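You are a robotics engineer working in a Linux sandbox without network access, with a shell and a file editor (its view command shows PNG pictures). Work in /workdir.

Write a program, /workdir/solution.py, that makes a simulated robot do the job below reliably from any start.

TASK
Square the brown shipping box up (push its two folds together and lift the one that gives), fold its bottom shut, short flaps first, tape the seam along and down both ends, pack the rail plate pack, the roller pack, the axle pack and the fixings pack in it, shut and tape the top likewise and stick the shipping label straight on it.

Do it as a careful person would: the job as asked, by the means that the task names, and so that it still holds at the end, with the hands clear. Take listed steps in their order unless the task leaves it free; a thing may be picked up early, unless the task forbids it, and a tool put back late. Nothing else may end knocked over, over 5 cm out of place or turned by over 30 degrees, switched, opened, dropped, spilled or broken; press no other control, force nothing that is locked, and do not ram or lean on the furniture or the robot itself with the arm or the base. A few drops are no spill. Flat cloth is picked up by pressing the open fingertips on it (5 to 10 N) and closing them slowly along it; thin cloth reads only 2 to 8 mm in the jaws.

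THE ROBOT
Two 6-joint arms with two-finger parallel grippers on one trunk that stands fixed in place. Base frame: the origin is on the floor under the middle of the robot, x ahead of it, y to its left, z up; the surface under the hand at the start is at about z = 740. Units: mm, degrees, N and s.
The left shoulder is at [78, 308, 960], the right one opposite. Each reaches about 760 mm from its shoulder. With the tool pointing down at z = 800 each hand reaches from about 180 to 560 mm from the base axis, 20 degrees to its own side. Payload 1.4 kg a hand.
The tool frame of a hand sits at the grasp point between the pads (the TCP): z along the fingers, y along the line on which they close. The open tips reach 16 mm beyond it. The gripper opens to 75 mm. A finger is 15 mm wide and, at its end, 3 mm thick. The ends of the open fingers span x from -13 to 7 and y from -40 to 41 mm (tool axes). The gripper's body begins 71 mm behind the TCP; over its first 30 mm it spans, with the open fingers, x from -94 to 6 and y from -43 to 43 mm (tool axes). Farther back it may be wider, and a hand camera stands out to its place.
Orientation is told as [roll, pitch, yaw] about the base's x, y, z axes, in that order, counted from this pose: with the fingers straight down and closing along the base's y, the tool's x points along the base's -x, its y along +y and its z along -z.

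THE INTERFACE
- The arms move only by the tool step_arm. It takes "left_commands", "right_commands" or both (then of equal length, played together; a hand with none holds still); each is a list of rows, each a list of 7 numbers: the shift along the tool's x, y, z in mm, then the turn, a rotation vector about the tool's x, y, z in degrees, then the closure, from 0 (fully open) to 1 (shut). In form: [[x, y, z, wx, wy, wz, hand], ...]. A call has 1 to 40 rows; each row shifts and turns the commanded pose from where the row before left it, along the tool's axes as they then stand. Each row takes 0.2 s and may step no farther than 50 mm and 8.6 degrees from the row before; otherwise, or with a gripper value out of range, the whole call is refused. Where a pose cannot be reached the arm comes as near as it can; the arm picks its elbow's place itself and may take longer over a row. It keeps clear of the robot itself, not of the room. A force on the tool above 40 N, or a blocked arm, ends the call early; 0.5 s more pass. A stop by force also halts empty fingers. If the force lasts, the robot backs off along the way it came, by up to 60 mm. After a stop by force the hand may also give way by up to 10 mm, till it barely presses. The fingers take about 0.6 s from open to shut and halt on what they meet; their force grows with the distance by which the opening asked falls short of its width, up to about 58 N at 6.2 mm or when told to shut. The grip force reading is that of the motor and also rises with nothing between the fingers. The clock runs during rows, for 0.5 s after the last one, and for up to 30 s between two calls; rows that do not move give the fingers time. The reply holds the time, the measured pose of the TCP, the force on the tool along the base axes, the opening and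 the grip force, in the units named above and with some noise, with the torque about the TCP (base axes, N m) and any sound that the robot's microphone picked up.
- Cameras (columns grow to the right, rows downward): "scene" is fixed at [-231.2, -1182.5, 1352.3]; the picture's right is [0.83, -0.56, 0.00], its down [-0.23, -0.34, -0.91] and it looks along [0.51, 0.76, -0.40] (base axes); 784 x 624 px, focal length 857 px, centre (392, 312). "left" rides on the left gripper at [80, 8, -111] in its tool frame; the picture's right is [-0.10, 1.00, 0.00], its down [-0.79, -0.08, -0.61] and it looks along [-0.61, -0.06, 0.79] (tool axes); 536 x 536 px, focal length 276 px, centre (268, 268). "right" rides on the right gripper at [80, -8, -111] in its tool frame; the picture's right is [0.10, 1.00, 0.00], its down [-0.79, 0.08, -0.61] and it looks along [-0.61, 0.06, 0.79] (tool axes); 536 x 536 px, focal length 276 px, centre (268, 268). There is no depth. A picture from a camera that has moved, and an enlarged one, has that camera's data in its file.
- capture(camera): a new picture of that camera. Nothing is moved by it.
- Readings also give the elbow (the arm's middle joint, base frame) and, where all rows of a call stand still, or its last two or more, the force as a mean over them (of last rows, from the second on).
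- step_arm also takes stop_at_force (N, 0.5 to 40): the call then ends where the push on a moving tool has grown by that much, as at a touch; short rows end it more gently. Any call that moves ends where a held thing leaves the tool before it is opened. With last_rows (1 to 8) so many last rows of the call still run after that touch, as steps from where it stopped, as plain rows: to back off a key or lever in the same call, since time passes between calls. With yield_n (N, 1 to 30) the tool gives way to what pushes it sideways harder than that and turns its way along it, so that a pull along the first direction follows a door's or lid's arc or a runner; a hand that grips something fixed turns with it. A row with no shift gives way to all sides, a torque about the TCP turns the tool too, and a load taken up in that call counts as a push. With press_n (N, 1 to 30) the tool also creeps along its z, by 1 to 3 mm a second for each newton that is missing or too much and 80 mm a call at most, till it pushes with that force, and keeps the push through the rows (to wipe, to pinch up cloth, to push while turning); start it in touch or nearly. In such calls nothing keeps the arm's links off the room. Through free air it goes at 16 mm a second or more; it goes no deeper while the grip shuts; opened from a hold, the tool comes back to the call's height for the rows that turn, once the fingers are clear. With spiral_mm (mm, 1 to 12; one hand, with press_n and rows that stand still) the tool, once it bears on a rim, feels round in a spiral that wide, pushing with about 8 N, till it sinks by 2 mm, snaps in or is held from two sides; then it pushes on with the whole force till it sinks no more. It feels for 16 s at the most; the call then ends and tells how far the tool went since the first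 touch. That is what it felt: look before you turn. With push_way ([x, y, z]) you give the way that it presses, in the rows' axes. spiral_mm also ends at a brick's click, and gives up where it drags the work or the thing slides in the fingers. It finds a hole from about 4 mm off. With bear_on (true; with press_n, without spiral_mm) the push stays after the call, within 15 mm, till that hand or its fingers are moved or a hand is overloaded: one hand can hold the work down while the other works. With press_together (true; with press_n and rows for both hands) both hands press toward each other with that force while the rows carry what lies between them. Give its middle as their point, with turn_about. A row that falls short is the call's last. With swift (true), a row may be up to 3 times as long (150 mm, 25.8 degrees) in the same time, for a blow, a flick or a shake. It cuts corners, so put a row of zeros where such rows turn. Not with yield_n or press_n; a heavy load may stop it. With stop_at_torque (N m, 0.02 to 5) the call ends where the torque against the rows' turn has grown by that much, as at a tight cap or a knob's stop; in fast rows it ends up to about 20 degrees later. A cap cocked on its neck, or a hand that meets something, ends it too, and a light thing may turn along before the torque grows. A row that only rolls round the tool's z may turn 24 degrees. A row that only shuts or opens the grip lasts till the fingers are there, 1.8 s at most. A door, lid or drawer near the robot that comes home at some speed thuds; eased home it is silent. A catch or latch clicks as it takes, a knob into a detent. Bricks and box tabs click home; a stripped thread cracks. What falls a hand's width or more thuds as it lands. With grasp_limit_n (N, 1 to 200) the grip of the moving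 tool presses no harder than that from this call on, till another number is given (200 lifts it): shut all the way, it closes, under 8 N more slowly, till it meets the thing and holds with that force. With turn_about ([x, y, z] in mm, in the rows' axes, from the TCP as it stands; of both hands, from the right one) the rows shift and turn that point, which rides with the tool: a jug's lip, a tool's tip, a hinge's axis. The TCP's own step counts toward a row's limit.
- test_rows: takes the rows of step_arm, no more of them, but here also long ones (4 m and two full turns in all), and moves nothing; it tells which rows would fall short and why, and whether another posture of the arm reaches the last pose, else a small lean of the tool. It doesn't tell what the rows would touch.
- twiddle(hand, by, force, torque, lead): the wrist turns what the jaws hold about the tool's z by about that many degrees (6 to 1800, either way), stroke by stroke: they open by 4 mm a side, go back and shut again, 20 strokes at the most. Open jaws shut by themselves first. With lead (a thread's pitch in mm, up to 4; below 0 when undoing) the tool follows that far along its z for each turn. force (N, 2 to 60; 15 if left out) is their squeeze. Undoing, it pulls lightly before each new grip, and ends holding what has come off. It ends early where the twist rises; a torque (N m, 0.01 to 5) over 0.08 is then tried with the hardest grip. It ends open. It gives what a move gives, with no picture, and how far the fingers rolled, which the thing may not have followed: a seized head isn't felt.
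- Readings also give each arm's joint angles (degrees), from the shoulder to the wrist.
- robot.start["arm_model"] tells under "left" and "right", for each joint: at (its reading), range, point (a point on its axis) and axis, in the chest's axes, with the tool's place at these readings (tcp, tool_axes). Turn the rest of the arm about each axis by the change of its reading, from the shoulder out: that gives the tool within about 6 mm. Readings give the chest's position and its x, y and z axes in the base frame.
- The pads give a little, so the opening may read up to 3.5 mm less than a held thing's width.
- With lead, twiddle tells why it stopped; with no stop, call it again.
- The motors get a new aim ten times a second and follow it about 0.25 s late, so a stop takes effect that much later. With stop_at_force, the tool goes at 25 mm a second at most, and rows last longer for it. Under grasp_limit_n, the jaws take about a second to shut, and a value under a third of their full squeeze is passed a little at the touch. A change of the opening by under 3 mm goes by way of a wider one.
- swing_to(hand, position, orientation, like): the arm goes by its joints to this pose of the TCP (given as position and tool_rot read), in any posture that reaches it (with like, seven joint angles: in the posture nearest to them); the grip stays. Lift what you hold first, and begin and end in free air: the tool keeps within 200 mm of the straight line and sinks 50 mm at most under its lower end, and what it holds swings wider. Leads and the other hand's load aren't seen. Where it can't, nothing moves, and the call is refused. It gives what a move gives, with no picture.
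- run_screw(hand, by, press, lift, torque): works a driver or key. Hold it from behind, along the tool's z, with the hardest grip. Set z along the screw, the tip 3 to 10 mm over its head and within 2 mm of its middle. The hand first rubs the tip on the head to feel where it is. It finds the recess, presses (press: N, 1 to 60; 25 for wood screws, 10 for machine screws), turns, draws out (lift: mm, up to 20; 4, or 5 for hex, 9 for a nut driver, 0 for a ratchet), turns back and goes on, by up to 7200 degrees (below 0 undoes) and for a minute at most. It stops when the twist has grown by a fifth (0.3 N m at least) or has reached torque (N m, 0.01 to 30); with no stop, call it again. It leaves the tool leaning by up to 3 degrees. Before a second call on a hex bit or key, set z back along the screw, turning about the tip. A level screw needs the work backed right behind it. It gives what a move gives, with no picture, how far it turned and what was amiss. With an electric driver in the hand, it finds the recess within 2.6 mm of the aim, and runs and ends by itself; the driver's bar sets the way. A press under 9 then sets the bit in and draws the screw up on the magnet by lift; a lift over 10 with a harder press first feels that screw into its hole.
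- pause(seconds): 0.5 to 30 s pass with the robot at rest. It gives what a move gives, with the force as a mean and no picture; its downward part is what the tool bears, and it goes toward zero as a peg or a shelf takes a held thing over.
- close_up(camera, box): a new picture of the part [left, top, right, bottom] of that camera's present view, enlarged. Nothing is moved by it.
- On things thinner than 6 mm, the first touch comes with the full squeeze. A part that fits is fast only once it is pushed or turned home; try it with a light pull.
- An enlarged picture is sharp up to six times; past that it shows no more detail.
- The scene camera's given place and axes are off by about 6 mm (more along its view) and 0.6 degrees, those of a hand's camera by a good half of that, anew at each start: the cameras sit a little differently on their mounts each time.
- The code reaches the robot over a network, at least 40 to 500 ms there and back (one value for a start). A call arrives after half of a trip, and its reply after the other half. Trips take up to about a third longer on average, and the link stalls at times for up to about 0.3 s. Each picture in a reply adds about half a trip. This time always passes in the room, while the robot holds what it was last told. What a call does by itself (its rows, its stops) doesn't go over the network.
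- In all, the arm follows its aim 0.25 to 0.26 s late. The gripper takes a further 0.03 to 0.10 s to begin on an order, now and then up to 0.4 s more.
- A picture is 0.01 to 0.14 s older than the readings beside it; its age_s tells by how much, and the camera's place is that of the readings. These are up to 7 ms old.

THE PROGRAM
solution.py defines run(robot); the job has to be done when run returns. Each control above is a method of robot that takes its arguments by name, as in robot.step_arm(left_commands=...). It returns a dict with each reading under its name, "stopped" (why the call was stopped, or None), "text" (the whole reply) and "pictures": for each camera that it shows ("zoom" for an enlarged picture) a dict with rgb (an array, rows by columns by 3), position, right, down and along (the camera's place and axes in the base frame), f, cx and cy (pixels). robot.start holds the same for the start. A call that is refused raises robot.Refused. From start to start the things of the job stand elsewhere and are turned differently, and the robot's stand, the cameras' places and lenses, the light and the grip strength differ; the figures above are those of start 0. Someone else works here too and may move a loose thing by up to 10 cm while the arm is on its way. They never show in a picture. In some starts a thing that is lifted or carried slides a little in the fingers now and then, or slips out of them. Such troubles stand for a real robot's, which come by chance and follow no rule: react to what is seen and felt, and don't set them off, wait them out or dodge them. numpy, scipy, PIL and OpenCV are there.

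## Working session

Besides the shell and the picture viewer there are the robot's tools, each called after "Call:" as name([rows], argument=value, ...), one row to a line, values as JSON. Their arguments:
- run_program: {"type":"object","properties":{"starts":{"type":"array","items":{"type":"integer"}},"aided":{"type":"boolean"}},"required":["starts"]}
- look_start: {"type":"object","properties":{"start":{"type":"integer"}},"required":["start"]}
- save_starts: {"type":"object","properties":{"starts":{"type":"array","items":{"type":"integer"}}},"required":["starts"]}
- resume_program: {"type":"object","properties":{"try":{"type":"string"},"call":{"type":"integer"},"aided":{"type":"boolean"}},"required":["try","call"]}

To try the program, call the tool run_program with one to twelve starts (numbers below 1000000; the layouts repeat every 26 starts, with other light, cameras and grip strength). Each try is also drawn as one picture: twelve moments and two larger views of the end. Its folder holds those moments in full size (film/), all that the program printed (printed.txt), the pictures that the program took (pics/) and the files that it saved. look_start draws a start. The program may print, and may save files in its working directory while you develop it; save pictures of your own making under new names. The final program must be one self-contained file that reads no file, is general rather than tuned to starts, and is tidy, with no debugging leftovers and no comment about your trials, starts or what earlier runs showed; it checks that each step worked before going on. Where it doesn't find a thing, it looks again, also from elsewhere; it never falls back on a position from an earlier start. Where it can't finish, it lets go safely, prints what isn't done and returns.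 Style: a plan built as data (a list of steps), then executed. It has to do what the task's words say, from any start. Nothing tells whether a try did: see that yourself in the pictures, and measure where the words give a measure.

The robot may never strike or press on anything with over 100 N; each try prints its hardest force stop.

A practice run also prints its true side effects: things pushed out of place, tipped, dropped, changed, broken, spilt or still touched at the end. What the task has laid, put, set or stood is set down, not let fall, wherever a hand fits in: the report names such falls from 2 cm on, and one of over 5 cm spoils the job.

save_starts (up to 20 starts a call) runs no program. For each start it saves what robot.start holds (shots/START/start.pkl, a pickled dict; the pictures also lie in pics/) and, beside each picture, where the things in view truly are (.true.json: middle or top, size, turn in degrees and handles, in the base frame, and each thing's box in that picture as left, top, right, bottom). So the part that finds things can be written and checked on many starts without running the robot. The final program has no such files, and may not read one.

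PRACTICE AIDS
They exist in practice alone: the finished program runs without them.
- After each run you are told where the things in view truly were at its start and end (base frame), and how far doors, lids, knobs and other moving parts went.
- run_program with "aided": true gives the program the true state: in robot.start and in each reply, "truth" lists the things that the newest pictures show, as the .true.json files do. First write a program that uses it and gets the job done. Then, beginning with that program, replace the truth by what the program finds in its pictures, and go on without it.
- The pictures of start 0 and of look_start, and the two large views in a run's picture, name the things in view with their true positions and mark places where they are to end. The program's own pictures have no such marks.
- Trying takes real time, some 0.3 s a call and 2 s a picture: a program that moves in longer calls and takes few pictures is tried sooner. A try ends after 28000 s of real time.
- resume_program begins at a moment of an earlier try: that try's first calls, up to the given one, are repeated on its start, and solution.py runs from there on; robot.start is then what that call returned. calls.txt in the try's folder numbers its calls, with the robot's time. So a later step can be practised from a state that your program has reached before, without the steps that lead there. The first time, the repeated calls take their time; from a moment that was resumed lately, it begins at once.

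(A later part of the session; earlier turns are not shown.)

```bash
cd /workdir && cat src/n_tape.py
```

```text
# ---------------------------------------------------------------- taping
# Upright, the gun can be worked only with the hand's camera toward its nose; so that the hand can take it that way round,
# it is first turned on the table with the other grip.

ROLLER, TAPE_LEG = 12.0, 49.0


def handle_grip(side, at, tilt):
    return pose((at, 36, 0), tool_axes((sin(tilt), 0, -cos(tilt)), side * EY))


WORKING_GRIP = handle_grip(-1, -190, 10)


def gun_load(grip):
    return Load("gun", grip, 4.5, (-115, 45, 0), GUN_BALLS)


def handle_up(gun):
    """The frame in which grips are given, for a gun that lies any way up."""
    return max((gun @ pose(36 * EY, turn(EX, angle)) @ pose(-36 * EY) for angle in (0, 90, 180)), key=lambda frame: frame[2, 2])


def expect_gun(job):
    scene, last = job.scene, job.scene.gun
    gun = fit_on_table([job.eyes.shoot(job.rig.right)], "gun", GUN_RED[not face_up(last):], [last], scene.blocks("gun", "table"))
    scene.gun = see_gun(job, roam=False) if gun is None else gun
    if strayed(last, scene.gun, 20, 8):
        raise Trouble("the tape gun is no longer where it was")


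def grip_handle(job, grip, force=200):
    rig, scene, right = job.rig, job.scene, job.rig.right
    rig.travel(right, handle_up(scene.gun) @ grip @ pose(-70 * EZ), scene.blocks(), 70)
    expect_gun(job)
    tool = handle_up(scene.gun) @ grip
    rig.move({right: rig.settle(right, tool @ pose(-45 * EZ)) @ tool}, rest=1)
    if not 14 < rig.grip(right, force) < 38:
        raise Trouble("the fingers have missed the tape gun's handle")


def release_handle(job, tool):
    job.rig.jaws(job.rig.right, 70)
    job.rig.move({job.rig.right: tool @ pose(-80 * EZ)}, rest=1)
    see_gun(job)


def sliding_grip(job, *goals):
    """The grip that suits the gun where it lies and at some goals, and its room."""
    blocks, found = job.scene.blocks("gun"), []
    stages = [(handle_up(gun), pose(-back * EZ)) for back in (0, 75) for gun in (job.scene.gun, *goals)]
    for side, tilts in ((1, (-20, 25, 44)), (-1, (-35, 0, 30))):
        numbers, room = best_posture(job.rig.right, lambda *grip: [(gun @ handle_grip(side, *grip) @ back, blocks) for gun, back in stages],
                                     [(-265, -200, -190 if side > 0 else -225), tilts], 70, tries=50)
        found.append((handle_grip(side, *numbers), room))
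    return max(found, key=lambda way: way[1])


def swing_handle_in(job):
    """Pushes the gun round by its handle or its nose, as far as the shut fingertips reach, so that the handle comes toward the robot."""
    rig, scene, right = job.rig, job.scene, job.rig.right
    pivot, blocks = apply(scene.gun, (-120, 52, 0)), scene.blocks()
    away = wrap(heading(scene.gun[:3, 0]) - heading(pivot - ARM_BASE["right"]))

    def pushing(gun, up, *lean):
        tip = apply(gun, point) + up * EZ
        return tip_at(tip, turn(EZ, heading(tip - ARM_BASE["right"])) @ pointing(*lean))

    for most, point in itertools.product((50, 30, 12), ((-255, 36, 0), (-4, 3, 0))):
        guns = [pose(pivot, turn(EZ, -np.sign(away) * angle)) @ shifted(scene.gun, -pivot) for angle in np.linspace(-20, min(most, abs(away)), 7)]
        stages = [(guns[-1], 0, scene.blocks("gun") + [(guns[-1] @ pose(level(HUB)), vec(46, 46, 25))]), (guns[0], 0, blocks), (guns[0], 70, blocks)]
        lean, room = best_posture(right, lambda *lean: [(pushing(gun, up, *lean), near) for gun, up, near in stages],
                                  [(-10, 25, 65), (-25, 0, 25), (-25, 90, 205)], tries=50)
        if room > 0:
            break
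    else:
        raise Trouble("the tape gun is out of reach")
    rig.travel(right, pushing(guns[0], 70, *lean), blocks, 0)
    scene.gun = guns[-1]
    rig.move({right: [pushing(gun, -6, *lean) for gun in (*guns, guns[-2])] + [pushing(guns[-2], 70, *lean)]}, speed=50, rest=1)
    rig.travel(right, lookout(right), scene.blocks())
    see_gun(job, [job.eyes.shoot(arm) for arm in (None, right)])


def slide_gun(job, goal):
    """Slides and turns the gun on the table."""
    rig, scene, right = job.rig, job.scene, job.rig.right
    for _ in range(5):
        if sliding_grip(job)[1] > -4:
            break
        swing_handle_in(job)
    grip, room = sliding_grip(job, goal)
    if room < -8:
        raise Trouble("the tape gun is out of reach")
    grip_handle(job, grip)
    scene.gun, tool = goal, handle_up(goal) @ grip
    rig.move({right: tool}, rest=2)
    rig.settle(right, tool)
    release_handle(job, tool)


def room_for_gun(scene, gun):
    return clearances(moved_balls(gun, GUN_BALLS), scene.blocks("gun", "table")).min() - 20


def turn_gun_over(job, lane):
    """Lifts the gun by the very end of its handle, so loosely that it swings down, and lays it down the other way up."""
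    rig, scene, right = job.rig, job.scene, job.rig.right
    grip = handle_grip(-1, -270, 0)
    grip_handle(job, grip, 12)
    tool, scene.gun = handle_up(scene.gun) @ grip, lane @ flat_pose(582, 13, GUN_HEIGHT, 10)

    def lifting(share):
        return pose(tool[:3, 3] + share * (270 * EZ + 70 * tool[:3, 0]), turn(lane[:3, 1], -15 * share ** 3) @ tool[:3, :3])

    def laying(angle, up=0):
        held = apply(scene.gun @ pose(rot=turn(EY, angle)), grip[:3, 3]) + (up - 20 * (1 - cos(angle))) * EZ
        return pose(held, (scene.gun @ handle_grip(1, 0, 0.6 * angle))[:3, :3])

    rig.move({right: [lifting(share) for share in (0.4, 0.7, 1)]}, rest=3)
    rig.move({right: laying(85, 45)}, rest=2)
    rig.move({right: [laying(angle) for angle in range(80, -1, -10)]}, rest=1)
    release_handle(job, laying(0))


def right_gun(job):
    """Lays a gun that has fallen back on its plate; there is a free lane for that, out from the arm's base."""
    scene = job.scene
    if face_up(scene.gun):
        return
    lane = first_with_room([flat_pose(*ARM_BASE["right"][:2], TABLE, yaw) for yaw in (-30, -36, -42)],
                           lambda lane: room_for_gun(scene, lane @ flat_pose(585, 107, GUN_HEIGHT, 65) @ GUN_OVER))
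    if scene.gun[2, 2] > -0.5:
        slide_gun(job, lane @ pose(420 * EX, turn(EX, 40)) @ pose(25 * EY) @ GUN_ON_EDGE)
    if scene.gun[2, 2] < -0.5:
        slide_gun(job, lane @ flat_pose(585, 107, GUN_HEIGHT, 65) @ GUN_OVER)
    if scene.gun[2, 2] < -0.5:
        turn_gun_over(job, lane)
    if scene.gun[2, 2] < 0.9:
        raise Trouble("the tape gun does not lie on its plate")


def room_to_take(job, gun):
    tool, blocks = gun @ WORKING_GRIP, job.scene.blocks("gun")
    return posture_room(job.rig.right, [(stage, blocks) for stage in (tool, tool @ pose(-70 * EZ), shifted(tool, 90 * EZ))], 70)


def take_gun(job):
    rig, scene, right = job.rig, job.scene, job.rig.right
    right_gun(job)
    if room_to_take(job, scene.gun) < 4:
        places = sorted(itertools.product(range(365, 486, 20), range(-595, -454, 20), (30, 40, 50, 60)), key=lambda place: norm(vec(*place) - (425, -535, 40)))
        slide_gun(job, first_with_room([flat_pose(x, y, TABLE + GUN_HEIGHT, yaw) @ pose(-WORKING_GRIP[:3, 3]) for x, y, yaw in places if x > scene.front_edge + 30],
                                       lambda gun: room_for_gun(scene, gun), lambda gun: room_to_take(job, gun) - 6))
    grip_handle(job, WORKING_GRIP)
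    right.load = gun_load(WORKING_GRIP)
    rig.move({right: shifted(scene.gun @ WORKING_GRIP, 90 * EZ)}, rest=1)


def check_gun_in_hand(job):
    right = job.rig.right
    grip = find_in_hand(job.eyes.shoot(right), "gun", GUN_RED, right.load.grip)
    if grip is None:
        raise Trouble("the tape gun has slipped")
    right.load = gun_load(grip)
    if strayed(grip, WORKING_GRIP, 25, 8):
        raise Trouble("the tape gun has turned in the fingers")


def lay_gun_down(job):
    rig, scene, right = job.rig, job.scene, job.rig.right
    tool = scene.gun @ pose(right.load.grip[:3, 3], WORKING_GRIP[:3, :3])
    rig.travel(right, shifted(tool, (70 + 3 * gap(right.load.grip, WORKING_GRIP)[1]) * EZ), scene.blocks("gun"))
    rig.move({right: tool}, speed=60, rest=1)
    right.load = Load()
    rig.move({right: tool}, rest=2)
    rig.jaws(right, 70)
    rig.move({right: tool @ pose(-80 * EZ)}, rest=1)
    see_gun(job)


def roller_pose(along, height, tilt, aside=0):
    """The upright gun's pose in the box's frame."""
    nose, blade = -EZ * cos(tilt) - EX * sin(tilt), EX * cos(tilt) - EZ * sin(tilt)
    return pose((along, aside, height), np.column_stack([nose, blade, np.cross(nose, blade)]))


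class Stroke:
    """Leads the gun's roller along the seam's plane and keeps it straight."""

    def __init__(self, job):
        self.rig, self.scene, self.trim = job.rig, job.scene, np.zeros(4)

    def tool(self, along, height, tilt, aside=0):
        axes = from_rotvec(self.trim[1:]) @ roller_pose(along, height, tilt)[:3, :3]
        return self.scene.box.frame @ pose((along, self.trim[0] + aside, height), axes) @ self.rig.right.load.grip

    def roll(self, *stages, also=()):
        """Each stage is a place along the box, a height, a tilt, and the force along the box and upward; tells where the roller is."""
        right, frame, path = self.rig.right, self.scene.box.frame, []
        gun = inverse(right.load.grip)
        for along, height, tilt, push, lift in stages:
            path.append(right.pressing(self.tool(along, height, tilt), frame[:3, :3] @ (push, 0, lift), gun[:3, 3]))
        self.rig.move({right: path, **dict(also)}, speed=50, spin=20, rest=1)
        asked, got = (inverse(frame) @ tool @ gun for tool in (self.tool(*stages[-1][:3]), self.rig.at(right)))
        askew = to_rotvec(from_rotvec(-self.trim[1:]) @ asked[:3, :3] @ got[:3, :3].T)
        self.trim = np.clip(self.trim * (0.6, 0.85, 0.85, 0.85) + 0.6 * vec(-got[1, 3], *askew), -10, 10)
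        return got[:3, 3]


def hold_seam(job):
    """The open left fingers press both long flaps down."""
    rig, box, left = job.rig, job.scene.box, job.rig.left

    def over(height, along, lean):
        return box.frame @ tip_at((along, 0, box.top + height), pointing(lean, 0, -90))

    manner = choose(left, lambda *manner: [(over(75, *manner), job.scene.blocks("gun", "box"))], [(-75, -60, -55), (24, 28, 45)], 70, tries=30)
    rig.travel(left, over(75, *manner), job.scene.blocks("gun"), 70)
    trim = rig.settle(left, over(75, *manner))
    rig.move({left: trim @ over(42, *manner)})
    left.opening = 44
    rig.move({left: left.pressing(trim @ over(0, *manner), -15 * EZ)}, rest=2)
    box.upper.update(far=90.0, near=90.0)


def gun_tilt(along):
    return ramp(-along, (-130, -15, 125), (10, 5, -54))


def way_off(box):
    """The stages in which the roller leaves the left end wall, so that the tape parts on the blade."""
    wall, low = END_WALL + ROLLER, box.top - TAPE_LEG
    return [(-wall, low, -54), (-wall - 50, low, -35), (-wall - 78, low + 58, -20, -50)]


def pinning_pose(box, height, along, across, *lean):
    return box.frame @ touching(vec(along, across, box.top + height), EZ, pointing(*lean))


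def swept_by_stroke(rig, box):
    """The balls of the right arm and the gun on their way, and those of the poses asked for, which the robot keeps the left arm's off."""
    arm, flawless = Arm("right", rig.right.errors, gun_load(WORKING_GRIP)), Arm("right", 0 * USUAL_ERRORS)
    stages = [((along, box.top + ROLLER, gun_tilt(along)), down) for along, down in ((25, 7), (-20, 7), (-70, 7), (-100, 7), (-128, 7), (-150, 3))]
    true, asked = [], []
    for stage, down in stages + [(stage, 0) for stage in way_off(box)]:
        tool = box.frame @ roller_pose(*stage) @ WORKING_GRIP
        command = arm.read_pose(arm.against_load(arm.pressing(tool, -down * EZ, inverse(WORKING_GRIP)[:3, 3]), GIVE + FLEX))
        true.append(arm.shape(tool, 20)[0])
        asked.append(flawless.shape(command, 20)[0])
    return np.vstack(true), moved_balls(rig.left.base @ pose(-ARM_BASE["left"]), np.vstack(asked))


def plan_pinning(job, box, tries):
    """Where and how the left hand can hold the box down beside the seam while the gun passes, and its room."""
    left, (swept, asked) = job.rig.left, swept_by_stroke(job.rig, box)
    blocks = job.scene.blocks("box", "gun") + box.blocks(far=90, near=90)

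    def cases(*pin):
        yield left.pressing(pinning_pose(box, 0, *pin), -14 * EZ), [], asked
        yield from ((pinning_pose(box, height, *pin), blocks, swept) for height in (0, 25))

    return best_posture(left, cases, [(-50, -25, 40), (50, 64, 76), (0, 30, 50), (-48, -30, 0), (-120, -30, 120)], tries=tries)


def roll_tape_on(job):
    """Rolls the tape up the right end wall, along the seam and down the left end wall, and cuts it there."""
    rig, scene, box = job.rig, job.scene, job.scene.box
    left, right = rig.arms
    stroke, blocks = Stroke(job), scene.blocks("box", "gun") + box.blocks(far=90, near=90)
    wall, top, low = END_WALL + ROLLER, box.top + ROLLER, box.top - TAPE_LEG
    pin, room = plan_pinning(job, box, 200)
    if room < -5:
        raise Trouble("the left hand has no room to hold the box")

    def pinning(height):
        return pinning_pose(box, height, *pin)

    hold_seam(job)
    rig.travel(right, stroke.tool(wall + 45, low + 10, 10), blocks)
    check_gun_in_hand(job)
    box = expect_box(job)
    stroke.roll((wall + 15, low, 10, 0, 0))
    check_gun_in_hand(job)
    stroke.roll((wall + 10, low, 10, 0, 0))
    stroke.roll((wall, low, 10, -5, 0))
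    job.manages(check_gun_in_hand)
    felt = stroke.roll((wall, top - 40, 10, -5, 0))[0]
    for height in (-17, *range(-5, 40, 6)):
        if stroke.roll((wall, top + height, 10, -5, 0))[0] < felt - 6:
            break
    else:
        raise Trouble("the roller does not climb the box's edge")
    if stroke.roll((108, top, 10, 0, 0), (108, top, 10, 0, -7))[2] < top - 8:
        raise Trouble("the roller has missed the top of the box")
    for along in (85, 55, 25):
        stroke.roll((along, top, gun_tilt(along), 0, -7))
    rig.move({left: [rig.at(left), shifted(rig.at(left), 30 * EZ)]})
    rig.travel(left, pinning(25), blocks, 0)
    rig.move({left: [pinning(0), left.pressing(pinning(0), -12 * EZ)]}, speed=70)
    job.manages(check_gun_in_hand)
    for along in (-10, -45, -80, -110, -128):
        stroke.roll((along, top, gun_tilt(along), 0, -7))
    for along in (-140, -148, -156, -164):
        if stroke.roll((along, top - 8, -54, 0, -3))[2] < top - 9:
            break
    else:
        raise Trouble("the roller does not get over the box's far end")
    bracing = {left: left.pressing(pinning(0), -16 * EZ - 3.5 * box.frame[:3, 0])}
    too_high = 0.0
    for down, push in ((22, 0), (22, 0), (24, 4.5), (36, 4.5), (TAPE_LEG + 2, 4.5)):
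        too_high += stroke.roll((-wall, box.top - down - too_high, -54, push, -push / 4), also=bracing if push else ())[2] - box.top + down
        if too_high > 30:
            raise Trouble("the roller does not go down the box's far end")
    rig.move({right: [stroke.tool(*stage) for stage in way_off(box)], left: left.pressing(pinning(0), -12 * EZ)})
    rig.move({left: [pinning(0), pinning(25)]})


def taped(pictures, box):
    """Whether pictures show a strip that differs from the card on both its sides, along both halves of the seam and down both ends."""
    stretches = [(box.frame, [(u * end, 0, box.top + 2) for u in range(10, 115, 8)]) for end in (1, -1)]
    stretches += [(box.flap(side, 0), [(CARD + 1, 0, -down) for down in range(4, 30, 3)]) for side in SIDES]

    def shows(picture, frame, line):
        points = apply(frame, [np.add(line, v * EY) for v in (-45, -11, 11, 45)])
        seen = picture.sees(points.reshape(-1, 3), box.blocks(far=90, near=90)).reshape(4, -1).all(axis=0)
        shades = np.log(sample(picture.rgb, picture.project(points)[0]) + 5)
        differs = np.linalg.norm(shades[1:3] - shades[::3].mean(axis=0), axis=2).min(axis=0) > 0.08
        return np.mean(seen & differs) > 0.65

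    return all(any(shows(picture, *stretch) for picture in pictures) for stretch in stretches)


def seam_is_taped(job):
    box = job.scene.box
    pictures = [peer(job, arm, apply(box.frame, (90 * arm.outward, 0, box.top)), arm.outward * box.frame[:3, 0] + 0.8 * EZ) for arm in job.rig.arms]
    box = see_box(job, pictures + [job.eyes.shoot()])
    return any(taped(pictures + more, box) for more in views(job, []))


def taping_rooms(job, drift):
    """Measures of the room for taping the box at a place or, if it is yet to drift away from the robot, behind it."""
    scene, box, moved = job.scene, job.scene.box, pose(drift * EY)
    ends = [moved @ roller_pose(*stage) for stage in ((END_WALL + 60, box.top - TAPE_LEG, 10), *way_off(box)[1:])]
    gun, blocks = np.vstack([moved_balls(end, GUN_BALLS) for end in ends]), scene.blocks("box", "table", "gun")
    return (lambda place: clearances(moved_balls(place, gun), blocks).min() - 5,
            lambda place: posture_room(job.rig.right, [(place @ end @ WORKING_GRIP, blocks) for end in ends], 20),
            lambda place: plan_pinning(job, box.moved(place @ moved), 50)[1] - 3)


def set_box_askew(job, drift):
    """Puts the box where, and turned so that, one hand can work along its seam while the other holds it."""
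    scene, box = job.scene, job.scene.box
    places = box_places(scene, (380, -160, ramp(scene.front_edge, (295, 365), (-53, -47))), range(-45, 31, 15), (0, -4, -8, 4))
    carry_box(job, first_with_room(places, lambda place: carry_stages(scene, box, place, False)[1] - 6, *taping_rooms(job, drift),
                                   lambda place: plan_carry(job, box, place, False)[2]))


def tape_seam(job):
    upper = job.scene.box.upper
    if min(upper["far"], upper["near"]) > 80 and seam_is_taped(job):
        return
    for name in LONG_POSTURES:
        if upper[name] < 35:
            fold_long_flap(job, name)
    if min(room(job.scene.box.frame) for room in taping_rooms(job, 0)) < 5:
        set_box_askew(job, 0)
    take_gun(job)
    roll_tape_on(job)
    lay_gun_down(job)
    if not seam_is_taped(job):
        raise Trouble("the tape does not run along the whole seam and down both ends")
```

```bash
cd /workdir && cat src/k_square.py src/m_flaps.py
```

```text
# ---------------------------------------------------------------- squaring the box up

TIP_CORNERS = np.array([(x, y, 0) for x in (-7, 7) for y in (-3, 3)], float)
WEDGE = vec(-45, 0, -23)  # the hollow of the fingers' sloping edge
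UPRIGHT, OVERBENT = 97, 135


def touching(point, normal, axes):
    """The pose in which the shut fingertips touch a surface at a point."""
    return tip_at(point + normal * np.max(TIP_CORNERS @ axes.T @ -normal), axes)


def rising_fold(angle):
    """Where the right fold is, in the flat box's frame, when the short walls stand at an angle."""
    return vec(HALF_LENGTH + 2 * HALF_WIDTH * cos(angle) + CARD * sin(angle), 0, CARD + (2 * HALF_WIDTH + 2) * sin(angle))


def backing_pose(flat, angle, away, up, lean_y, roll):
    """The left fingertips stand on the table behind the left fold; they lean back as the walls rise, to push at the crease itself."""
    axes = pointing(ramp(angle, (8, 12), (30, 44.5)), lean_y, roll)
    return flat @ touching(vec(FLAT_ENDS[0] - 5 - away, 0, up), EZ, axes)


def lifting_pose(flat, angle, hook, away, up, lean_x, lean_y, late_x, late_y):
    """The right fingers carry the fold on their flat side (hook 0), roll round (1) and take it in their hollow (2).

    Also tells with which of their points they touch it."""
    rolled, depth = min(hook, 1), ramp(angle, (20, 60), (CARD, 24))
    axes = pointing(lean_x + rolled * (late_x - lean_x), lean_y + rolled * (late_y - lean_y), 90 * rolled)
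    beside = vec(-1 - 28 * sin(90 * rolled), (2 + 0.3 * depth) * cos(90 * rolled), TIP[2] - depth)
    contact = beside + (hook - rolled) * (WEDGE - beside)
    return flat @ tip_at(rising_fold(angle) + (away, 0, up + (1 - rolled) * 7 * abs(sin(lean_y))), axes, contact), contact


def plan_squaring(job, start):
    """How the hands are to lean, how far from the middle of the folds they take hold,
    and where the box must be shoved so that it clears the other things when it leans over."""
    left, right = job.rig.arms
    blocks, flat, things = job.scene.blocks("box"), job.scene.box.base, job.scene.blocks("box", "table")
    for shove in range(0, 121, 15):
        shoved = flat @ pose(shove * EX)
        if all(clearances(speckle(panel), things).min() > 10 for angle in (UPRIGHT, 115, OVERBENT) for panel in tube(shoved, angle).blocks()[:3]):
            break
    for aside in (0, -16, -32):
        backs, lifts = ([((frame @ pose(aside * EY), angle, *stage, 0), blocks + tube(frame, angle).blocks()) for frame, angle, *stage in stages] for stages in (
            [(flat, UPRIGHT, 0), (flat, start, 15), (shoved, UPRIGHT, 0)],
            [(flat, start, 0, 14), (flat, 55, 0, 0), (flat, UPRIGHT, 0, 0), (flat, UPRIGHT, 2, 0), (shoved, OVERBENT, 2, 0), (shoved, 85, 2, 15)]))

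        def backing_cases(*lean):
            cases = [(backing_pose(*stage, *lean), near) for stage, near in backs]
            return cases + [(left.pressing(tool, push * flat[:3, 0] - 8 * EZ), []) for tool, _ in cases[:2] for push in (6, 16)]

        backing, left_room = best_posture(left, backing_cases, [(-28, 5, 35), (-8, 0, 8)])
        lifting, right_room = best_posture(right, lambda *lean: [(right.unwound(lifting_pose(*stage, *lean)[0]), near) for stage, near in lifts],
                                           [(-4, 0, 4), (-10, 12, 35), (-22, 0, 15), (-15, 0, 15)])
        yield min(left_room, right_room), backing, lifting, pose(aside * EY), shove
        if min(left_room, right_room) > 6:
            return


def square_box(job):
    """Pushes the two folds together, lifts the right one, and holds the walls past square until their creases have set."""
    rig, scene = job.rig, job.scene
    left, right = rig.arms
    clear_work_place(job)
    flat, start = scene.box.base, min(88 - scene.box.skew, 85)
    room, back_lean, lift_lean, aside, shove = max(plan_squaring(job, start), key=lambda plan: plan[0])
    if room < -8:
        raise Trouble("there is no room to square the box up")

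    def backing(angle, away=0, up=0):
        return backing_pose(flat @ aside, angle, away, up, *back_lean)

    def lifting(angle, hook=0, push=0, down=0, away=0, up=0):
        tool, contact = lifting_pose(flat @ aside, angle, hook, away - ramp(push, (10, 20), (0, 20)), up, *lift_lean)
        return right.pressing(right.unwound(tool), -push * flat[:3, 0] - down * EZ, contact)

    def squeeze(*stages):
        rig.move({left: [left.pressing(backing(angle), 0.8 * push * flat[:3, 0] - ramp(push, (3, 12), (3, 8)) * EZ)
                         for angle, _, push, _ in stages], right: [lifting(*stage) for stage in stages]}, speed=80, spin=40, rest=1)

    def sweep(angles):
        squeeze(*[(angle, 0, ramp(angle, (12, 18, 30, 50, 70), (19, 15, 10, 6.5, 4.5)), 0) for angle in angles if angle > start])

    def raise_to(angles):
        sweep(angles)
        got, wanted = (norm(apply(inverse(flat), tips)[::2] - (FLAT_ENDS[0], 0)) for tips in (rig.tip(right), apply(lifting(angles[-1]), TIP)))
        if got > wanted + 7:
            sweep(range(angles[-1], 10, -5))
        if not -30 < got - wanted <= 7:
            raise Trouble("the fold has not risen as it should")

    rig.travel(left, backing(start, 15 + start / 3, 50), scene.blocks(), 0)
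    rig.travel(right, lifting(start, away=14, up=60), scene.blocks(), 0)
    flat = expect_box(job).base
    scene.doubts = [tube(flat, angle) for angle in (0, 20, 45, 70, 90)]
    rig.move({left: [backing(start, 12, 4), backing(start, 0, 2)], right: [lifting(start, away=14), lifting(start, away=6, up=-1)]}, speed=60)
    if start < 8:
        squeeze((0, 0, 0, 1), (0, 0, 12, 1.5), (8, 0, 16, 0), *[(angle, 0, 19, 0) for angle in range(8, 13)])
        rig.wait(2)
    if start < 45:
        raise_to(range(15, 51, 5))
    raise_to((*range(55, 95, 5), UPRIGHT))
    squeeze(*[(UPRIGHT, hook, 4, 0) for hook in (0.25, 0.5, 0.75, 1)])
    right.opening = 55
    squeeze((UPRIGHT, 1, 4, 0), (UPRIGHT, 2, 4, 2))
    if shove:
        rig.move({left: left.pressing(backing(UPRIGHT, 2, 10), 4 * flat[:3, 0])})
        flat = flat @ pose(shove * EX)
        rig.move({left: left.pressing(backing(UPRIGHT, 2, 10), 5 * flat[:3, 0]), right: lifting(UPRIGHT, 2, 4, 2)}, speed=60)
    scene.box = tube(flat, 88)
    rig.move({right: [lifting(UPRIGHT + 5, 2, 4.5, 3), lifting(UPRIGHT + 5, 2, 4, 6)]}, rest=1)
    rig.move({left: [backing(UPRIGHT, 2, 5), backing(UPRIGHT, 34, 55)], right: [rig.aim[right], lifting(110, 2, 3.5, 6.5)]})
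    rig.travel(left, lookout(left), scene.blocks("box") + tube(flat, 112).blocks())
    rig.move({right: [lifting(angle, 2, ramp(angle, (110, OVERBENT), (3.5, 1.5)), 6.5) for angle in range(110, OVERBENT + 1, 5)]}, speed=60, rest=1)
    rig.wait(20)
    rig.move({right: [lifting(angle, 2) for angle in range(OVERBENT, 84, -5)] + [lifting(80, 2, away=15), lifting(80, 2, away=30, up=50)]}, speed=80, rest=1)
    if abs(see_box(job).skew) > 8:
        raise Trouble("the box does not stay square")


# ---------------------------------------------------------------- folding the flaps

FINGER_EDGES = [(vec(x, 3 * side, 16), vec(slope_x, slope_y * side, -1))
                for x, slope_x, slope_y in ((7, 0, 0.32), (-8, -0.6, 0.2)) for side in (1, -1)]
# Two leans and a roll, as a long flap begins to fold and as it ends; with other rolls its edge would catch in the fingers' hollow.
LONG_POSTURES = {"far": [(15, 39, 55), (-15, -4, 25), (-70, -42, -15), (20, 34, 50), (0, 11, 30), (-35, -12, 15)],
                 "near": [(-10, 10, 35), (10, 28, 45), (-115, -75, -48), (15, 25, 45), (20, 35, 45), (-10, 20, 50)]}
BRACE_POSTURES = {"far": [(15, 39, 60), (-25, -8, 20), (-70, -30, 15)], "near": [(-10, 15, 50), (40, 52, 65), (-90, 0, 90)]}
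BRACE_DEPTHS = {"far": 22.0, "near": 14.0}
FOLDING_DRIFT = 25.0  # how far the box gives way as its near flap is folded


def divider(box, at=0.0, above=0.0):
    """An imagined wall across the top of the box that keeps two hands apart."""
    return block(box.frame, (at - 3, -200, box.top + above), (at + 3, 200, box.top + 200))


def on_flap(rig, box, arm, name):
    """How far a flap is folded, to judge by the fingertips on it, and how far they are from its crease."""
    out, _, up = apply(inverse(box.flap(name, 0)), rig.tip(arm))
    return heading((up, -out)) + heading((math.hypot(out, up), 7)), math.hypot(out, up)


def spread_long_flaps(job):
    """Bends both long flaps outward, against each other, so that the short ones can pass between them."""
    rig, box = job.rig, job.scene.box

    def inside(arm, out, up, force, *lean):
        tool = box.frame @ tip_at((18 * arm.outward, -out * arm.outward, box.top + up), pointing(*arm.outward * vec(*lean)))
        return arm.pressing(tool, -force * arm.outward * box.frame[:3, 1])

    blocks, leans = job.scene.blocks("box") + box.blocks(far=-15, near=-15) + [divider(box)], {}
    for arm in rig.arms:
        leans[arm] = choose(arm, lambda *lean: [(inside(arm, *stage, 0, *lean), blocks) for stage in ((52, 105), (52, 62), (100, 58))], [(-50, -35, -20), (-20, 0, 10), (60, 88, 110)])
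        rig.travel(arm, inside(arm, 52, 105, 0, *leans[arm]), job.scene.blocks(), 0)
    for stages in ([(52, 62, 0), (82, 62, 0), (100, 58, 3.5)], [(70, 62, 0), (60, 110, 0)]):
        rig.move({arm: [inside(arm, *stage, *leans[arm]) for stage in stages] for arm in rig.arms}, speed=60, rest=6)


def short_flap_pose(box, arm, angle, away, early, late, lean_y, roll, aside):
    flap = box.flap(arm.side, angle)
    axes = box.frame[:3, :3] @ pointing(-arm.outward * ramp(angle, (0, 120), (early, late)), lean_y, roll * arm.outward)
    return touching(apply(flap, (CARD + away, aside, ramp(angle, (0, 60, 140), (58, 62, 70)))), flap[:3, 0], axes)


def fold_short_flaps(job):
    """Bends both short flaps deep into the box, against each other, so that they come to rest level."""
    rig, box = job.rig, job.scene.box
    blocks, postures = job.scene.blocks("box") + [divider(box)], {}
    for arm in rig.arms:
        checks = [(angle, away, blocks + box.blocks(**{arm.side: angle})) for angle, away in ((140, 0), (90, 0), (0, 0), (0, 35))]
        postures[arm] = choose(arm, lambda *posture: [(short_flap_pose(box, arm, angle, away, *posture), near) for angle, away, near in checks],
                               [(30, 40, 55), (18, 26, 36), (-8, 5, 20), (45, 85, 100), (-25, 0, 25)])
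        rig.travel(arm, short_flap_pose(box, arm, 0, 35, *postures[arm]), job.scene.blocks(), 0)
    box = expect_box(job)

    def bend(stages):
        rig.move({arm: [arm.pressing(short_flap_pose(box, arm, angle, away, *postures[arm]), -force * box.flap(arm.side, angle)[:3, 0])
                        for angle, away, force in stages] for arm in rig.arms}, rest=1)

    def reached():
        return min((on_flap(rig, box, arm, arm.side)[0], arm.outward) for arm in rig.arms)

    bend([(angle, 0, angle * 0.06) for angle in range(0, 41, 10)])
    if reached()[0] < 15:
        bend([(0, 0, 0), (0, 35, 0)])
        spread_long_flaps(job)
        raise Trouble("a short flap is held back")
    bend([(angle, 0, ramp(angle, (90, 110), (2.4, 3.5))) for angle in range(50, 141, 10)])
    bend([(140, 0, 6)])
    rig.wait(12)
    deepest, end = reached()
    bend([(120, 0, 0), (100, 0, 0), (80, 0, 0), (60, 0, 0), (40, 40, 0)])
    box.upper.update(left=SHORT_REST, right=SHORT_REST)
    box.skew = 0.0
    see_box(job)
    if deepest < 120:
        if box.turns == 3 and deepest > 95:
            make_way(job, rig.left)
            shift_in_box(job, "fixings" if deepest < 114 else "axle", -5 * end)
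        raise Trouble("a short flap has not gone down far enough")


def long_flap_pose(box, arm, name, angle, away, depth, *posture):
    """The pose in which the side of the fingers bears on a long flap's edge, and the way in which they push it."""
    early, late = np.reshape(posture, (2, 3))
    lean_x, lean_y, roll = early + ramp(angle, (15, 90), (0, 1)) * (late - early * (1, 1, 0))
    axes = box.frame[:3, :3] @ pointing(-arm.outward * lean_x, lean_y, roll)
    wall, flap = box.flap(name, 0)[:3, :3], box.flap(name, angle)
    slope = max(angle, *(heading((wall.T @ axes @ way)[::-2] * (1, -1)) for _, way in FINGER_EDGES))
    normal = wall @ vec(cos(slope), 0, sin(slope))
    corner = min((corner for corner, _ in FINGER_EDGES), key=lambda corner: normal @ axes @ corner)
    edge = apply(flap, (CARD, 0, FLAP)) - 20 * box.frame[:3, 0]
    return tip_at(edge + wall @ vec(sin(slope), 0, -cos(slope)) * depth + away * normal, axes, corner), -normal


def unless_too_steep(tool, push):
    """Sinks a pose, so that it will not be chosen, if the fingers would ride up over an upright edge in it."""
    excess = max(0.0, -push[2] - sin(32))
    return shifted(tool, -EZ * (200 * excess + 20 * (excess > 0)))


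def plan_long_flap(job, arm, name):
    box, blocks = job.scene.box, job.scene.blocks("box")
    checks = [(angle, away, depth, blocks + box.blocks(**{name: angle}))
              for angle, away, depth in ((0, 0, 20), (90, 0, 20), (0, 25, 20), (15, 0, 36), (50, 0, 20))]

    def cases(*posture):
        for angle, away, depth, near in checks:
            tool, push = long_flap_pose(box, arm, name, angle, away, depth, *posture)
            yield tool if angle else unless_too_steep(tool, push), near

    posture = choose(arm, cases, LONG_POSTURES[name], tries=200)
    return lambda angle, away=0, depth=20: long_flap_pose(job.scene.box, arm, name, angle, away, depth, *posture)


def plan_bracing(job, arm, wall, others):
    """As for a long flap, but with the fingers on the upper edge of the wall under it."""

    def bracing(away, *lean):
        tool, push = long_flap_pose(job.scene.box, arm, wall, 0, away, BRACE_DEPTHS[wall], *lean, *lean)
        return shifted(tool, -FLAP * EZ), push

    blocks = job.scene.blocks()
    posture = choose(arm, lambda *lean: [(unless_too_steep(*bracing(away, *lean)), blocks, others) for away in (0, 30)], BRACE_POSTURES[wall])
    return lambda away: bracing(away, *posture)


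def push_long_flap(job, arm, name, way, rest, toward):
    """Folds a long flap with no more force than it takes. The other hand meets that force, and feels where the box is."""
    rig, box = job.rig, job.scene.box
    other, frame, force, angle = rig.other(arm), box.frame, 3.5, ramp(box.upper[name], (10, 50), (0, 40))
    depth = 20 + angle / 6
    rig.move({arm: [way(angle, 15, depth)[0], way(angle, 0, depth)[0]], other: rest}, speed=70, rest=1)
    for _ in range(20):
        push = way(min(angle + 6, 90))[1] * force
        rig.move({arm: arm.pressing(way(min(angle + ramp(force, (7, 10), (12, 5)), 92), 0, depth)[0], push),
                  other: other.pressing(rest, toward * norm(level(push)) / norm(level(toward)))}, speed=70, rest=1)
        box.frame = shifted(frame, frame[:3, 1] * (toward @ (rig.tip(other) - apply(rest, TIP))) / (toward @ frame[:3, 1]))
        before, (angle, radius) = angle, on_flap(rig, box, arm, name)
        force = min(16.0 if angle - before < 22 else 4.5, max(2.5, force + ramp(angle - before, (2, 10, 14, 22), (1.8, 0, 0, -1.8))))
        depth = max(12.0, depth - max(0.0, 56 - radius) / 2)
        if not 36 < radius < FLAP or angle > 105:
            break
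        if angle > 84:
            return
    rig.move({arm: [rig.at(arm), shifted(rig.at(arm), (TABLE + box.top + FLAP + 10 - rig.tip(arm)[2]) * EZ)], other: rest})
    raise Trouble("the %s flap does not fold" % name)


def fold_long_flap(job, name):
    """One hand folds a long flap and holds it down till its crease has set, while the other backs the opposite wall."""
    rig, scene = job.rig, job.scene
    arm, other, wall = (*rig.arms, "near") if name == "far" else (*rig.arms[::-1], "far")
    way = plan_long_flap(job, arm, name)
    bracing = plan_bracing(job, other, wall, np.vstack([arm.shape(way(angle)[0], 0)[0] for angle in (0, 50, 90)]))
    rig.travel(other, bracing(30)[0], scene.blocks(), 0)
    rig.travel(arm, way(0, 25)[0], scene.blocks(), 0)
    box = expect_box(job)
    push_long_flap(job, arm, name, way, *bracing(0))
    rig.move({arm: arm.pressing(way(90, 0, 22)[0], -10 * EZ), other: bracing(0)[0]})
    rig.wait(15)
    rig.move({arm: [way(angle, away, 22)[0] for angle, away in ((70, 0), (50, 0), (45, 30))], other: bracing(30)[0]}, rest=2)
    scene.doubts = [box.moved(box.frame)]
    box.upper[name] = LONG_REST
    if see_box(job).upper[name] < 40:
        raise Trouble("the %s flap springs back too far" % name)
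```

```bash
cd /workdir && cat src/l_carry.py src/o_label.py; cat dev/v.py; cat dev/sub.py
```

```text
# ---------------------------------------------------------------- carrying and turning the box
# The box hangs between the shut left fingertips, a pivot, and the open right ones, which turn it.

CLAMP_FORCE, CLAMP_POINT, TUMBLE_HEIGHTS = 9.5, vec(6, 0, 16), vec(190, 215, 240)


def pivot_pose(axle, away, lean_x, lean_y, roll):
    return axle @ touching(vec(-END_WALL - away, 0, -5), -EX, pointing(lean_x, lean_y, roll))


def fork_pose(axle, away, cone, sweep):
    across = vec(0, cos(sweep), -sin(sweep))
    along, side = across * sin(cone) - EX * cos(cone), -across * cos(cone) - EX * sin(cone)
    return axle @ tip_at((END_WALL + away) * EX, np.column_stack([side, np.cross(along, side), along]), CLAMP_POINT)


def carry_stages(scene, box, goal, tumble):
    """The stages of a move of the box, as frames on its axle with its turn, and the room that the box has on its way."""
    toward_top = 26 * EY * (box.turns > 1)  # the hands have more room so, when the box stands on its bottom
    first, last = (state.frame @ pose(state.height * EZ + turn(EX, -90 * state.turns) @ toward_top) for state in (box, box.moved(goal, tumble)))
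    hull, things = moved_balls(inverse(first) @ box.middle, box.hull()), scene.blocks("box", "table")
    for lifted in TABLE + TUMBLE_HEIGHTS - norm(toward_top) if tumble else first[2, 3] + (vec(22, 100) if box.turns % 3 else vec(4)):
        high = [shifted(axle, (lifted - axle[2, 3]) * EZ) for axle in (first, last)]
        stages = [(first, 0.0), *((blend(*high, share), 90 * share * tumble) for share in np.linspace(0, 1, 7)), (last, 90.0 * tumble)]
        rooms = [min(clearances(moved_balls(axle @ pose(rot=turn(EX, lag - turned)), hull), things).min() for lag in {0, most_lag * tumble})
                 for (axle, turned), most_lag in zip(stages, (0, *[7.5] * 7, 3.5))]
        if min(rooms) > min(10, rooms[0] - 3, rooms[-1] - 3):
            break
    return stages, min(rooms[-1], min(rooms[1:]) + max(0, 15 - rooms[0]))


def plan_carry(job, box, goal, tumble):
    """The stages of a move of the box, the hands' poses for them, and the room left."""
    left, right = job.rig.arms
    after, blocks = box.moved(goal, tumble), job.scene.blocks("box")
    stages, box_room = carry_stages(job.scene, box, goal, tumble)
    checks = [(stages[i], away, blocks + state.blocks()) for i, state in ((0, box), (-1, after)) for away in (0, 40)]
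    checks += [(stages[i], 0, blocks) for i in (1, 4, 7)]

    def fork_cases(cone, sweep):
        for (axle, turned), away, near in checks:
            tool = fork_pose(axle, away, cone, sweep + turned)
            yield tool, near
            if near is blocks:
                yield right.pressing(tool, -CLAMP_FORCE * axle[:3, 0]), []

    pivot, left_room = best_posture(left, lambda *lean: [(pivot_pose(axle, away, *lean), near) for (axle, _), away, near in checks],
                                    [(38, 50, 62), (-25, 15, 45), (-50, 0, 50)], tries=40)
    sweeps = (65, 80, 110) if box.turns == 3 else (-15, 60 - 40 * tumble, 110)
    (cone, sweep), right_room = best_posture(right, fork_cases, [(22, 32, 42 if tumble else 82), sweeps], 75, tries=40)

    def hands(stage, away=0.0, force=0.0):
        axle, turned = stage
        return {left: left.pressing(pivot_pose(axle, away, *pivot), force * axle[:3, 0]),
                right: right.pressing(fork_pose(axle, away, cone, sweep + turned), -force * axle[:3, 0], CLAMP_POINT)}

    return stages, hands, min(left_room, right_room, box_room)


def together(moments):
    """Turns a list of poses by arm into lists of poses by arm."""
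    return {arm: [moment[arm] for moment in moments] for arm in moments[0]}


def carry_box(job, goal, tumble=False):
    rig, scene, box = job.rig, job.scene, job.scene.box
    stages, hands, room = plan_carry(job, box, goal, tumble)
    if room < -6:
        raise Trouble("there is no room to move the box")
    for arm, tool in hands(stages[0], 40).items():
        rig.travel(arm, tool, scene.blocks(), 75 * (arm is rig.right))
    box, scene.box_home = expect_box(job), goal
    stages = carry_stages(scene, box, goal, tumble)[0]
    rig.move(together([hands(stages[0]), hands(stages[0], 0, CLAMP_FORCE)]), speed=60, rest=1)
    scene.doubts = [box, box.moved(goal, tumble)]
    rig.move(together([hands(stage, 0, CLAMP_FORCE) for stage in stages[1:-1]]), speed=90, spin=22)
    axle, turned = stages[-1]
    rig.move(hands((shifted(axle, -2 * EZ), turned), 0, CLAMP_FORCE), speed=60, rest=1)
    rig.move(together([hands(stages[-1]), hands(stages[-1], 40)]), speed=60, rest=1)
    scene.box, scene.doubts = box.moved(goal, tumble), [box.moved(goal)] * tumble
    if see_box(job).turns != box.turns + tumble or strayed(goal, scene.box.frame, 35, 12):
        raise Trouble("the box has not arrived")


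def box_places(scene, usual, shifts, skews):
    """Places for the box round a usual one, the best first; it may overhang the table's edge a little."""
    places = [(max(usual[0], scene.front_edge + 85) + dx, usual[1] + dy, usual[2] + skew) for dx, dy, skew in itertools.product(range(-60, 31, 15), shifts, skews)]
    places = [place for place in places if place[0] >= scene.front_edge + 40]
    places.sort(key=lambda place: norm((vec(*place) - usual) * (1, 1, 4)) + 2 * max(0, scene.front_edge + 85 - place[0]))
    return [flat_pose(x, y, TABLE, yaw) for x, y, yaw in places]


def first_with_room(places, *measures):
    """The first place that has ample room by all measures, the cheapest of which comes first, or else the one with most."""
    best, most, ample = None, -8.0, 14.0
    for place in places:
        room = 99.0
        for measure in measures:
            if room > most + 2:
                room, ample = min(room, measure(place)), ample - (measure is measures[-1])
        if room > most + 2:
            best, most = place, room
        if most > ample:
            break
    if best is None:
        raise Trouble("there is no place with room for this")
    return best


def tumble_start(job, goal, places):
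    """Where the box is slid first, so that there is room to roll it and it need not be held in the air for a long way."""
    box = job.scene.box
    nearby = [blend(box.frame, goal, share) for share in (0.7, 0.55, 0.42, 0.3)]

    def sliding_room(place):
        return carry_stages(job.scene, box, place, False)[1]

    def rolling_room(place):
        return plan_carry(job, box.moved(place), goal, True)[2]

    if rolling_room(box.frame) < 1:
        return first_with_room(nearby + places, sliding_room, rolling_room)
    if gap(box.frame, goal)[0] < 175:
        return box.frame
    return next((place for place in nearby if sliding_room(place) > 12 and rolling_room(place) > 1), box.frame)


def turn_box(job, turns):
    """Rolls the box away from the robot, a quarter turn at a time, to where the hands can reach into it."""
    scene = job.scene
    while scene.box.turns < turns:
        if scene.box.turns == 0 and scene.box.skew > 15:
            square_box(job)
        box, places = scene.box, box_places(scene, (365, -20, -92), range(-140, 61, 20), (0, -8, 8))
        goal = first_with_room(places, lambda place: 490 - norm(place[:2, 3] - ARM_BASE["left"][:2]) if box.turns == 2 else 99,
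                               lambda place: carry_stages(scene, box.moved(place), place, True)[1],
                               lambda place: plan_carry(job, box.moved(place), place, True)[2])
        start = tumble_start(job, goal, places)
        if strayed(box.frame, start, 12, 5):
            carry_box(job, start)
        carry_box(job, goal, True)


# ---------------------------------------------------------------- the label

LABEL_PLACE, PINCH = vec(0, -44), 16.0  # its middle on the box's top, and how far the fingertips reach onto it
WAITING = (95, 80)  # how far along and above the label's place the right fingertips wait
LABEL_SHAPE = CUBE[::2] * (*LABEL / 2, 0)


def pinch_pose(point, dip, manner):
    """The fingers, one above the other, point along x and dip by an angle; the manner tells which is on top and how they are swung aside."""
    side, swing = manner
    return tip_at(point, turn(EY, dip) @ turn(EZ, swing) @ tool_axes(EX, side * EZ))


def peeling_pose(scene, back, up, manner):
    return scene.feeder @ pinch_pose((PINCH - LABEL[0] / 2 - back, 0, LABEL_HEIGHT + up), 22, manner)


def laying_pose(box, angle, up, manner):
    """The label's free end lies where it is to stick, and the pinched end is raised by an angle."""
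    free = LABEL[0] - PINCH
    return box.frame @ pinch_pose((*LABEL_PLACE + (LABEL[0] / 2 - 5 - free * cos(angle), 0), box.top + free * sin(angle) + up), 37, manner)


def plan_pinch(job, box):
    """The room that the left hand has to bring the label onto the box, and the best manner of pinching it."""
    blocks = job.scene.blocks("box", "label") + box.blocks()

    def room(manner):
        stages = [peeling_pose(job.scene, *stage, manner) for stage in ((45, 8), (0, 0), (-20, 90))]
        stages += [laying_pose(box, *stage, manner) for stage in ((7, 0), (45, 50))]
        return min(20 + manner[0], posture_room(job.rig.left, [(tool, blocks) for tool in stages], 30)) - abs(manner[1]) / 5

    return max((room(manner), manner) for manner in itertools.product((1, -1), range(-30, 31, 10)))


def dabbing_pose(box, along, up, *lean):
    return box.frame @ touching(vec(*LABEL_PLACE + (along, 0), box.top + up), EZ, pointing(*lean))


def plan_dabs(job, box, tries):
    """The lean with which the right hand can dab the label on beside the left one, and its room."""
    blocks = job.scene.blocks("box") + box.blocks()
    laying = job.rig.left.shape(laying_pose(box, 7, 0, plan_pinch(job, box)[1]), 10)[0]

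    def cases(*lean):
        return [(dabbing_pose(box, 42, 0, *lean), blocks, laying), (dabbing_pose(box, -40, 0, *lean), blocks), (dabbing_pose(box, *WAITING, *lean), blocks)]

    return best_posture(job.rig.right, cases, [(-40, -20, -5), (-10, 10, 30), (-90, -60, 0)], tries=tries)


def peel_label(job, manner):
    rig, scene, left = job.rig, job.scene, job.rig.left
    last = scene.feeder
    rig.travel(left, peeling_pose(scene, 45, 8, manner), scene.blocks(), 30)
    scene.feeder = seek(job, "label", job.eyes.look(apply(last, LABEL_SHAPE + LABEL_HEIGHT * EZ)), lambda pictures: find_feeder(pictures, last, scene.table), roam=False)
    if strayed(last, scene.feeder, 15, 6):
        raise Trouble("the label is no longer where it was")
    trim = rig.settle(left, peeling_pose(scene, 35, 2, manner))
    rig.move({left: trim @ peeling_pose(scene, 0, 0, manner)}, speed=50, rest=1)
    rig.grip(left, 200)
    rig.move({left: [trim @ peeling_pose(scene, *stage, manner) for stage in ((-3, 15), (-10, 35), (-20, 65), (-20, 100))]}, speed=30, rest=1)
    left.load = Load("label", pinch_pose(PINCH * EX, 0, manner), balls=[(x, y, -x / 4, 14) for x in (30, 55, 80, 105) for y in (-26, 0, 26)])


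def label_in_fingers(job):
    """The frame of the label's free end, with x along it."""
    left, third = job.rig.left, LABEL[0] / 3
    pinched = job.rig.at(left) @ inverse(left.load.grip)

    def joints(numbers):
        frames = [pinched @ flat_pose(*numbers[:4])]
        for bend in (*numbers[4:], 0):
            frames.append(frames[-1] @ pose(third * EX, turn(EY, bend)))
        return frames

    def shape(numbers):
        return [apply(frame, (LABEL_SHAPE + LABEL[0] / 2 * EX) * (1 / 3, 1, 1)) for frame in joints(numbers)[:3]]

    guess = (0, 0, 0, 0, 12, 4)
    numbers, borne, _ = fit(job.eyes.look(np.vstack(shape(guess)), cameras=(None, job.rig.right)), "white", shape, guess, (4, 4, 2, 3, 8, 4), (12, 7, 4, 3))
    if borne < 0.4:
        raise Trouble("the label is not in the fingers")
    return joints(numbers)[-1]


def stick_label(job):
    """The left hand peels the label off and lays it down from its free end; the right one pins that end, then dabs it all on."""
    rig, scene = job.rig, job.scene
    left, right = rig.arms
    rooms = (lambda place: plan_pinch(job, scene.box.moved(place))[0], lambda place: plan_dabs(job, scene.box.moved(place), 30)[1])
    if min(room(scene.box.frame) for room in rooms) < 4:
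        carry_box(job, first_with_room(box_places(scene, (380, -200, -62), range(-80, 1, 20), (0, -10, -20)), *rooms,
                                       lambda place: plan_carry(job, scene.box, place, False)[2]))
    manner, lean = plan_pinch(job, scene.box)[1], plan_dabs(job, scene.box, 100)[0]

    def dabbing(along, up):
        return dabbing_pose(scene.box, along, up, *lean)

    def dab(along):
        rig.move({right: [dabbing(along, 20), dabbing(along, 0), right.pressing(dabbing(along, 0), -7 * EZ)]}, speed=60, rest=2)

    rig.travel(right, lookout(right), scene.blocks(), 0)
    peel_label(job, manner)
    rig.travel(left, laying_pose(scene.box, 45, 50, manner), scene.blocks("label"))
    rig.travel(right, dabbing(*WAITING), scene.blocks("label"))
    box = see_box(job)
    end = inverse(box.frame) @ laying_pose(box, 45, 50, manner) @ inverse(rig.aim[left]) @ label_in_fingers(job)
    trim = box.frame @ flat_pose(end[0, 3], LABEL_PLACE[1], 0, 0) @ inverse(box.frame @ flat_pose(*end[:2, 3], 0, heading(end[:3, 1]) - 90))
    rig.move({left: [trim @ laying_pose(box, *stage, manner) for stage in ((45, 30), (45, 0), (35, 0), (25, 0), (15, 0), (7, 0))]}, speed=35, rest=1)
    dab(42)
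    left.load = Load()
    rig.jaws(left, 10)
    rig.move({left: [shifted(rig.aim[left], box.frame[:3, :3] @ way) for way in ((-24, 0, 0), (-59, 0, 18))]}, speed=30)
    rig.travel(left, lookout(left, 1), scene.blocks("label"))
    for last, along in ((42, 0), (0, -40)):
        rig.move({right: [dabbing(last, 0), dabbing(last, 20)]})
        dab(along)
    rig.move({right: [dabbing(-40, 0), dabbing(-40, 60)]}, rest=1)


def check_label(job):
    box = see_box(job)
    wanted = box.frame @ pose((*LABEL_PLACE, box.top))
    found = seek(job, "label", job.eyes.look(apply(wanted, LABEL_SHAPE)), lambda pictures: fit_on_table(pictures, "white", [LABEL_SHAPE], [wanted], (), (30, 14, 6, 3)))
    if strayed(wanted, found, 30, 8):
        raise Trouble("the label is not straight")


# offline replay of the finders: exec(open('dev/v.py').read()); for t,name,args in vcalls('057_start28','find_gun'): ...
exec(open('/workdir/dev/off.py').read())
import json,os,pickle
from st import items
RUN=[None]
def load_picture(d):
    fs=sorted((f for f in glob.glob('/workdir/runs/%s/pics/*.png'%RUN[0]) if '/000_' not in f),key=lambda f:int(os.path.basename(f).split('_')[0])); f=fs[d['index']]
    data=json.load(open(f[:-3]+'json')); data['rgb']=cv2.imread(f)[...,::-1].copy()
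    arm=None
    if d['side']!='scene': arm=Arm(d['side']); arm.set_errors(d['errors'])
    p=Picture(data,d['cast'],arm,np.vstack([ARM_FEET,d['balls']])); p.camera=d['camera']; p.file=f; return p
def unplain(o):
    if isinstance(o,tuple):
        if o[0]=='np': return np.array(o[1]) if o[1]!=[] else np.zeros((0,4))
        if o[0]=='Picture': return load_picture(unplain(o[1]))
        x=object.__new__(globals()[o[0]]); x.__dict__.update(unplain(o[1])); return x
    if isinstance(o,dict): return {k:unplain(v) for k,v in o.items()}
    return [unplain(v) for v in o] if isinstance(o,list) else o
def vcalls(run,name=None,t0=0,t1=1e9):
    RUN[0]=run
    for it in items('/workdir/runs/%s/vision.pkl'%run):
        if (name is None or it[1]==name) and t0-.5<=it[0]<=t1+.5: RUN[0]=run; yield it[0],it[1],unplain(list(it[2:]))
def state(run,t):
    st=[s for s in items('/workdir/runs/%s/state.pkl'%run) if s[0]<=t+.5][-1]
    arms,scene,casts,errors,gauge=unplain(list(st[1:]))
    for k,v in Scene().__dict__.items(): scene.__dict__.setdefault(k,v)
    g=object.__new__(Rig); g.left,g.right=g.arms=Arm('left'),Arm('right'); g.command,g.aim,g.squeeze={},{},{}
    for A,(c,a,s,o,l,e) in zip(g.arms,arms): g.command[A],g.aim[A],g.squeeze[A],A.opening,A.load=c,a,s,o,l; A.set_errors(e)
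    g.at=lambda A:g.aim[A]
    return NS(rig=g,scene=scene,time=st[0])
def show(ims,cols=3,w=520,labels=None,out='tmp/m1.png'): montage(ims,'/workdir/'+out,cols,w,labels)
I=lambda v: ','.join('%d' % round(x) for x in v)
def call_picture(run,call):
    t=[float(l.split()[1]) for l in open('/workdir/runs/%s/calls.txt'%run) if l.split()[0]==str(call)][0]
    st=[s for s in items('/workdir/runs/%s/state.pkl'%run) if s[0]<=t+.01][-1]; job=state(run,st[0]-.49)
    eyes=object.__new__(Eyes); eyes.rig=job.rig; _,_,eyes.casts,eyes.errors,_=unplain(list(st[1:]))
    k=[int(l.split()[0]) for l in open('/workdir/runs/%s/calls.txt'%run) if 'capture' in l or 'close_up' in l].index(call); f=sorted((f for f in glob.glob('/workdir/runs/%s/pics/*.png'%run) if '/000_' not in f),key=lambda f:int(os.path.basename(f).split('_')[0]))[k]; data=json.load(open(f[:-3]+'json')); data['rgb']=cv2.imread(f)[...,::-1].copy()
    arm=min((None,*job.rig.arms),key=lambda A: norm(vec(*data['position'])-((job.rig.at(A)@MOUNTS[A.side])[:3,3] if A else (-231,-1182,1352))))
    p=eyes.picture(data,arm); p.file=f; return job,p
def sub(f,*pairs):
    f='/workdir/'+f; s=open(f).read()
    for a,b in pairs:
        assert a in s,(f,a); s=s.replace(a,b)
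    open(f,'w').write(s)
def cut(f,a,b,new):
    """replace from marker a up to (not including) marker b (None = end)"""
    f='/workdir/'+f; s=open(f).read(); i=s.index(a); j=len(s) if b is None else s.index(b,i+1)
    open(f,'w').write(s[:i]+new+s[j:])
```

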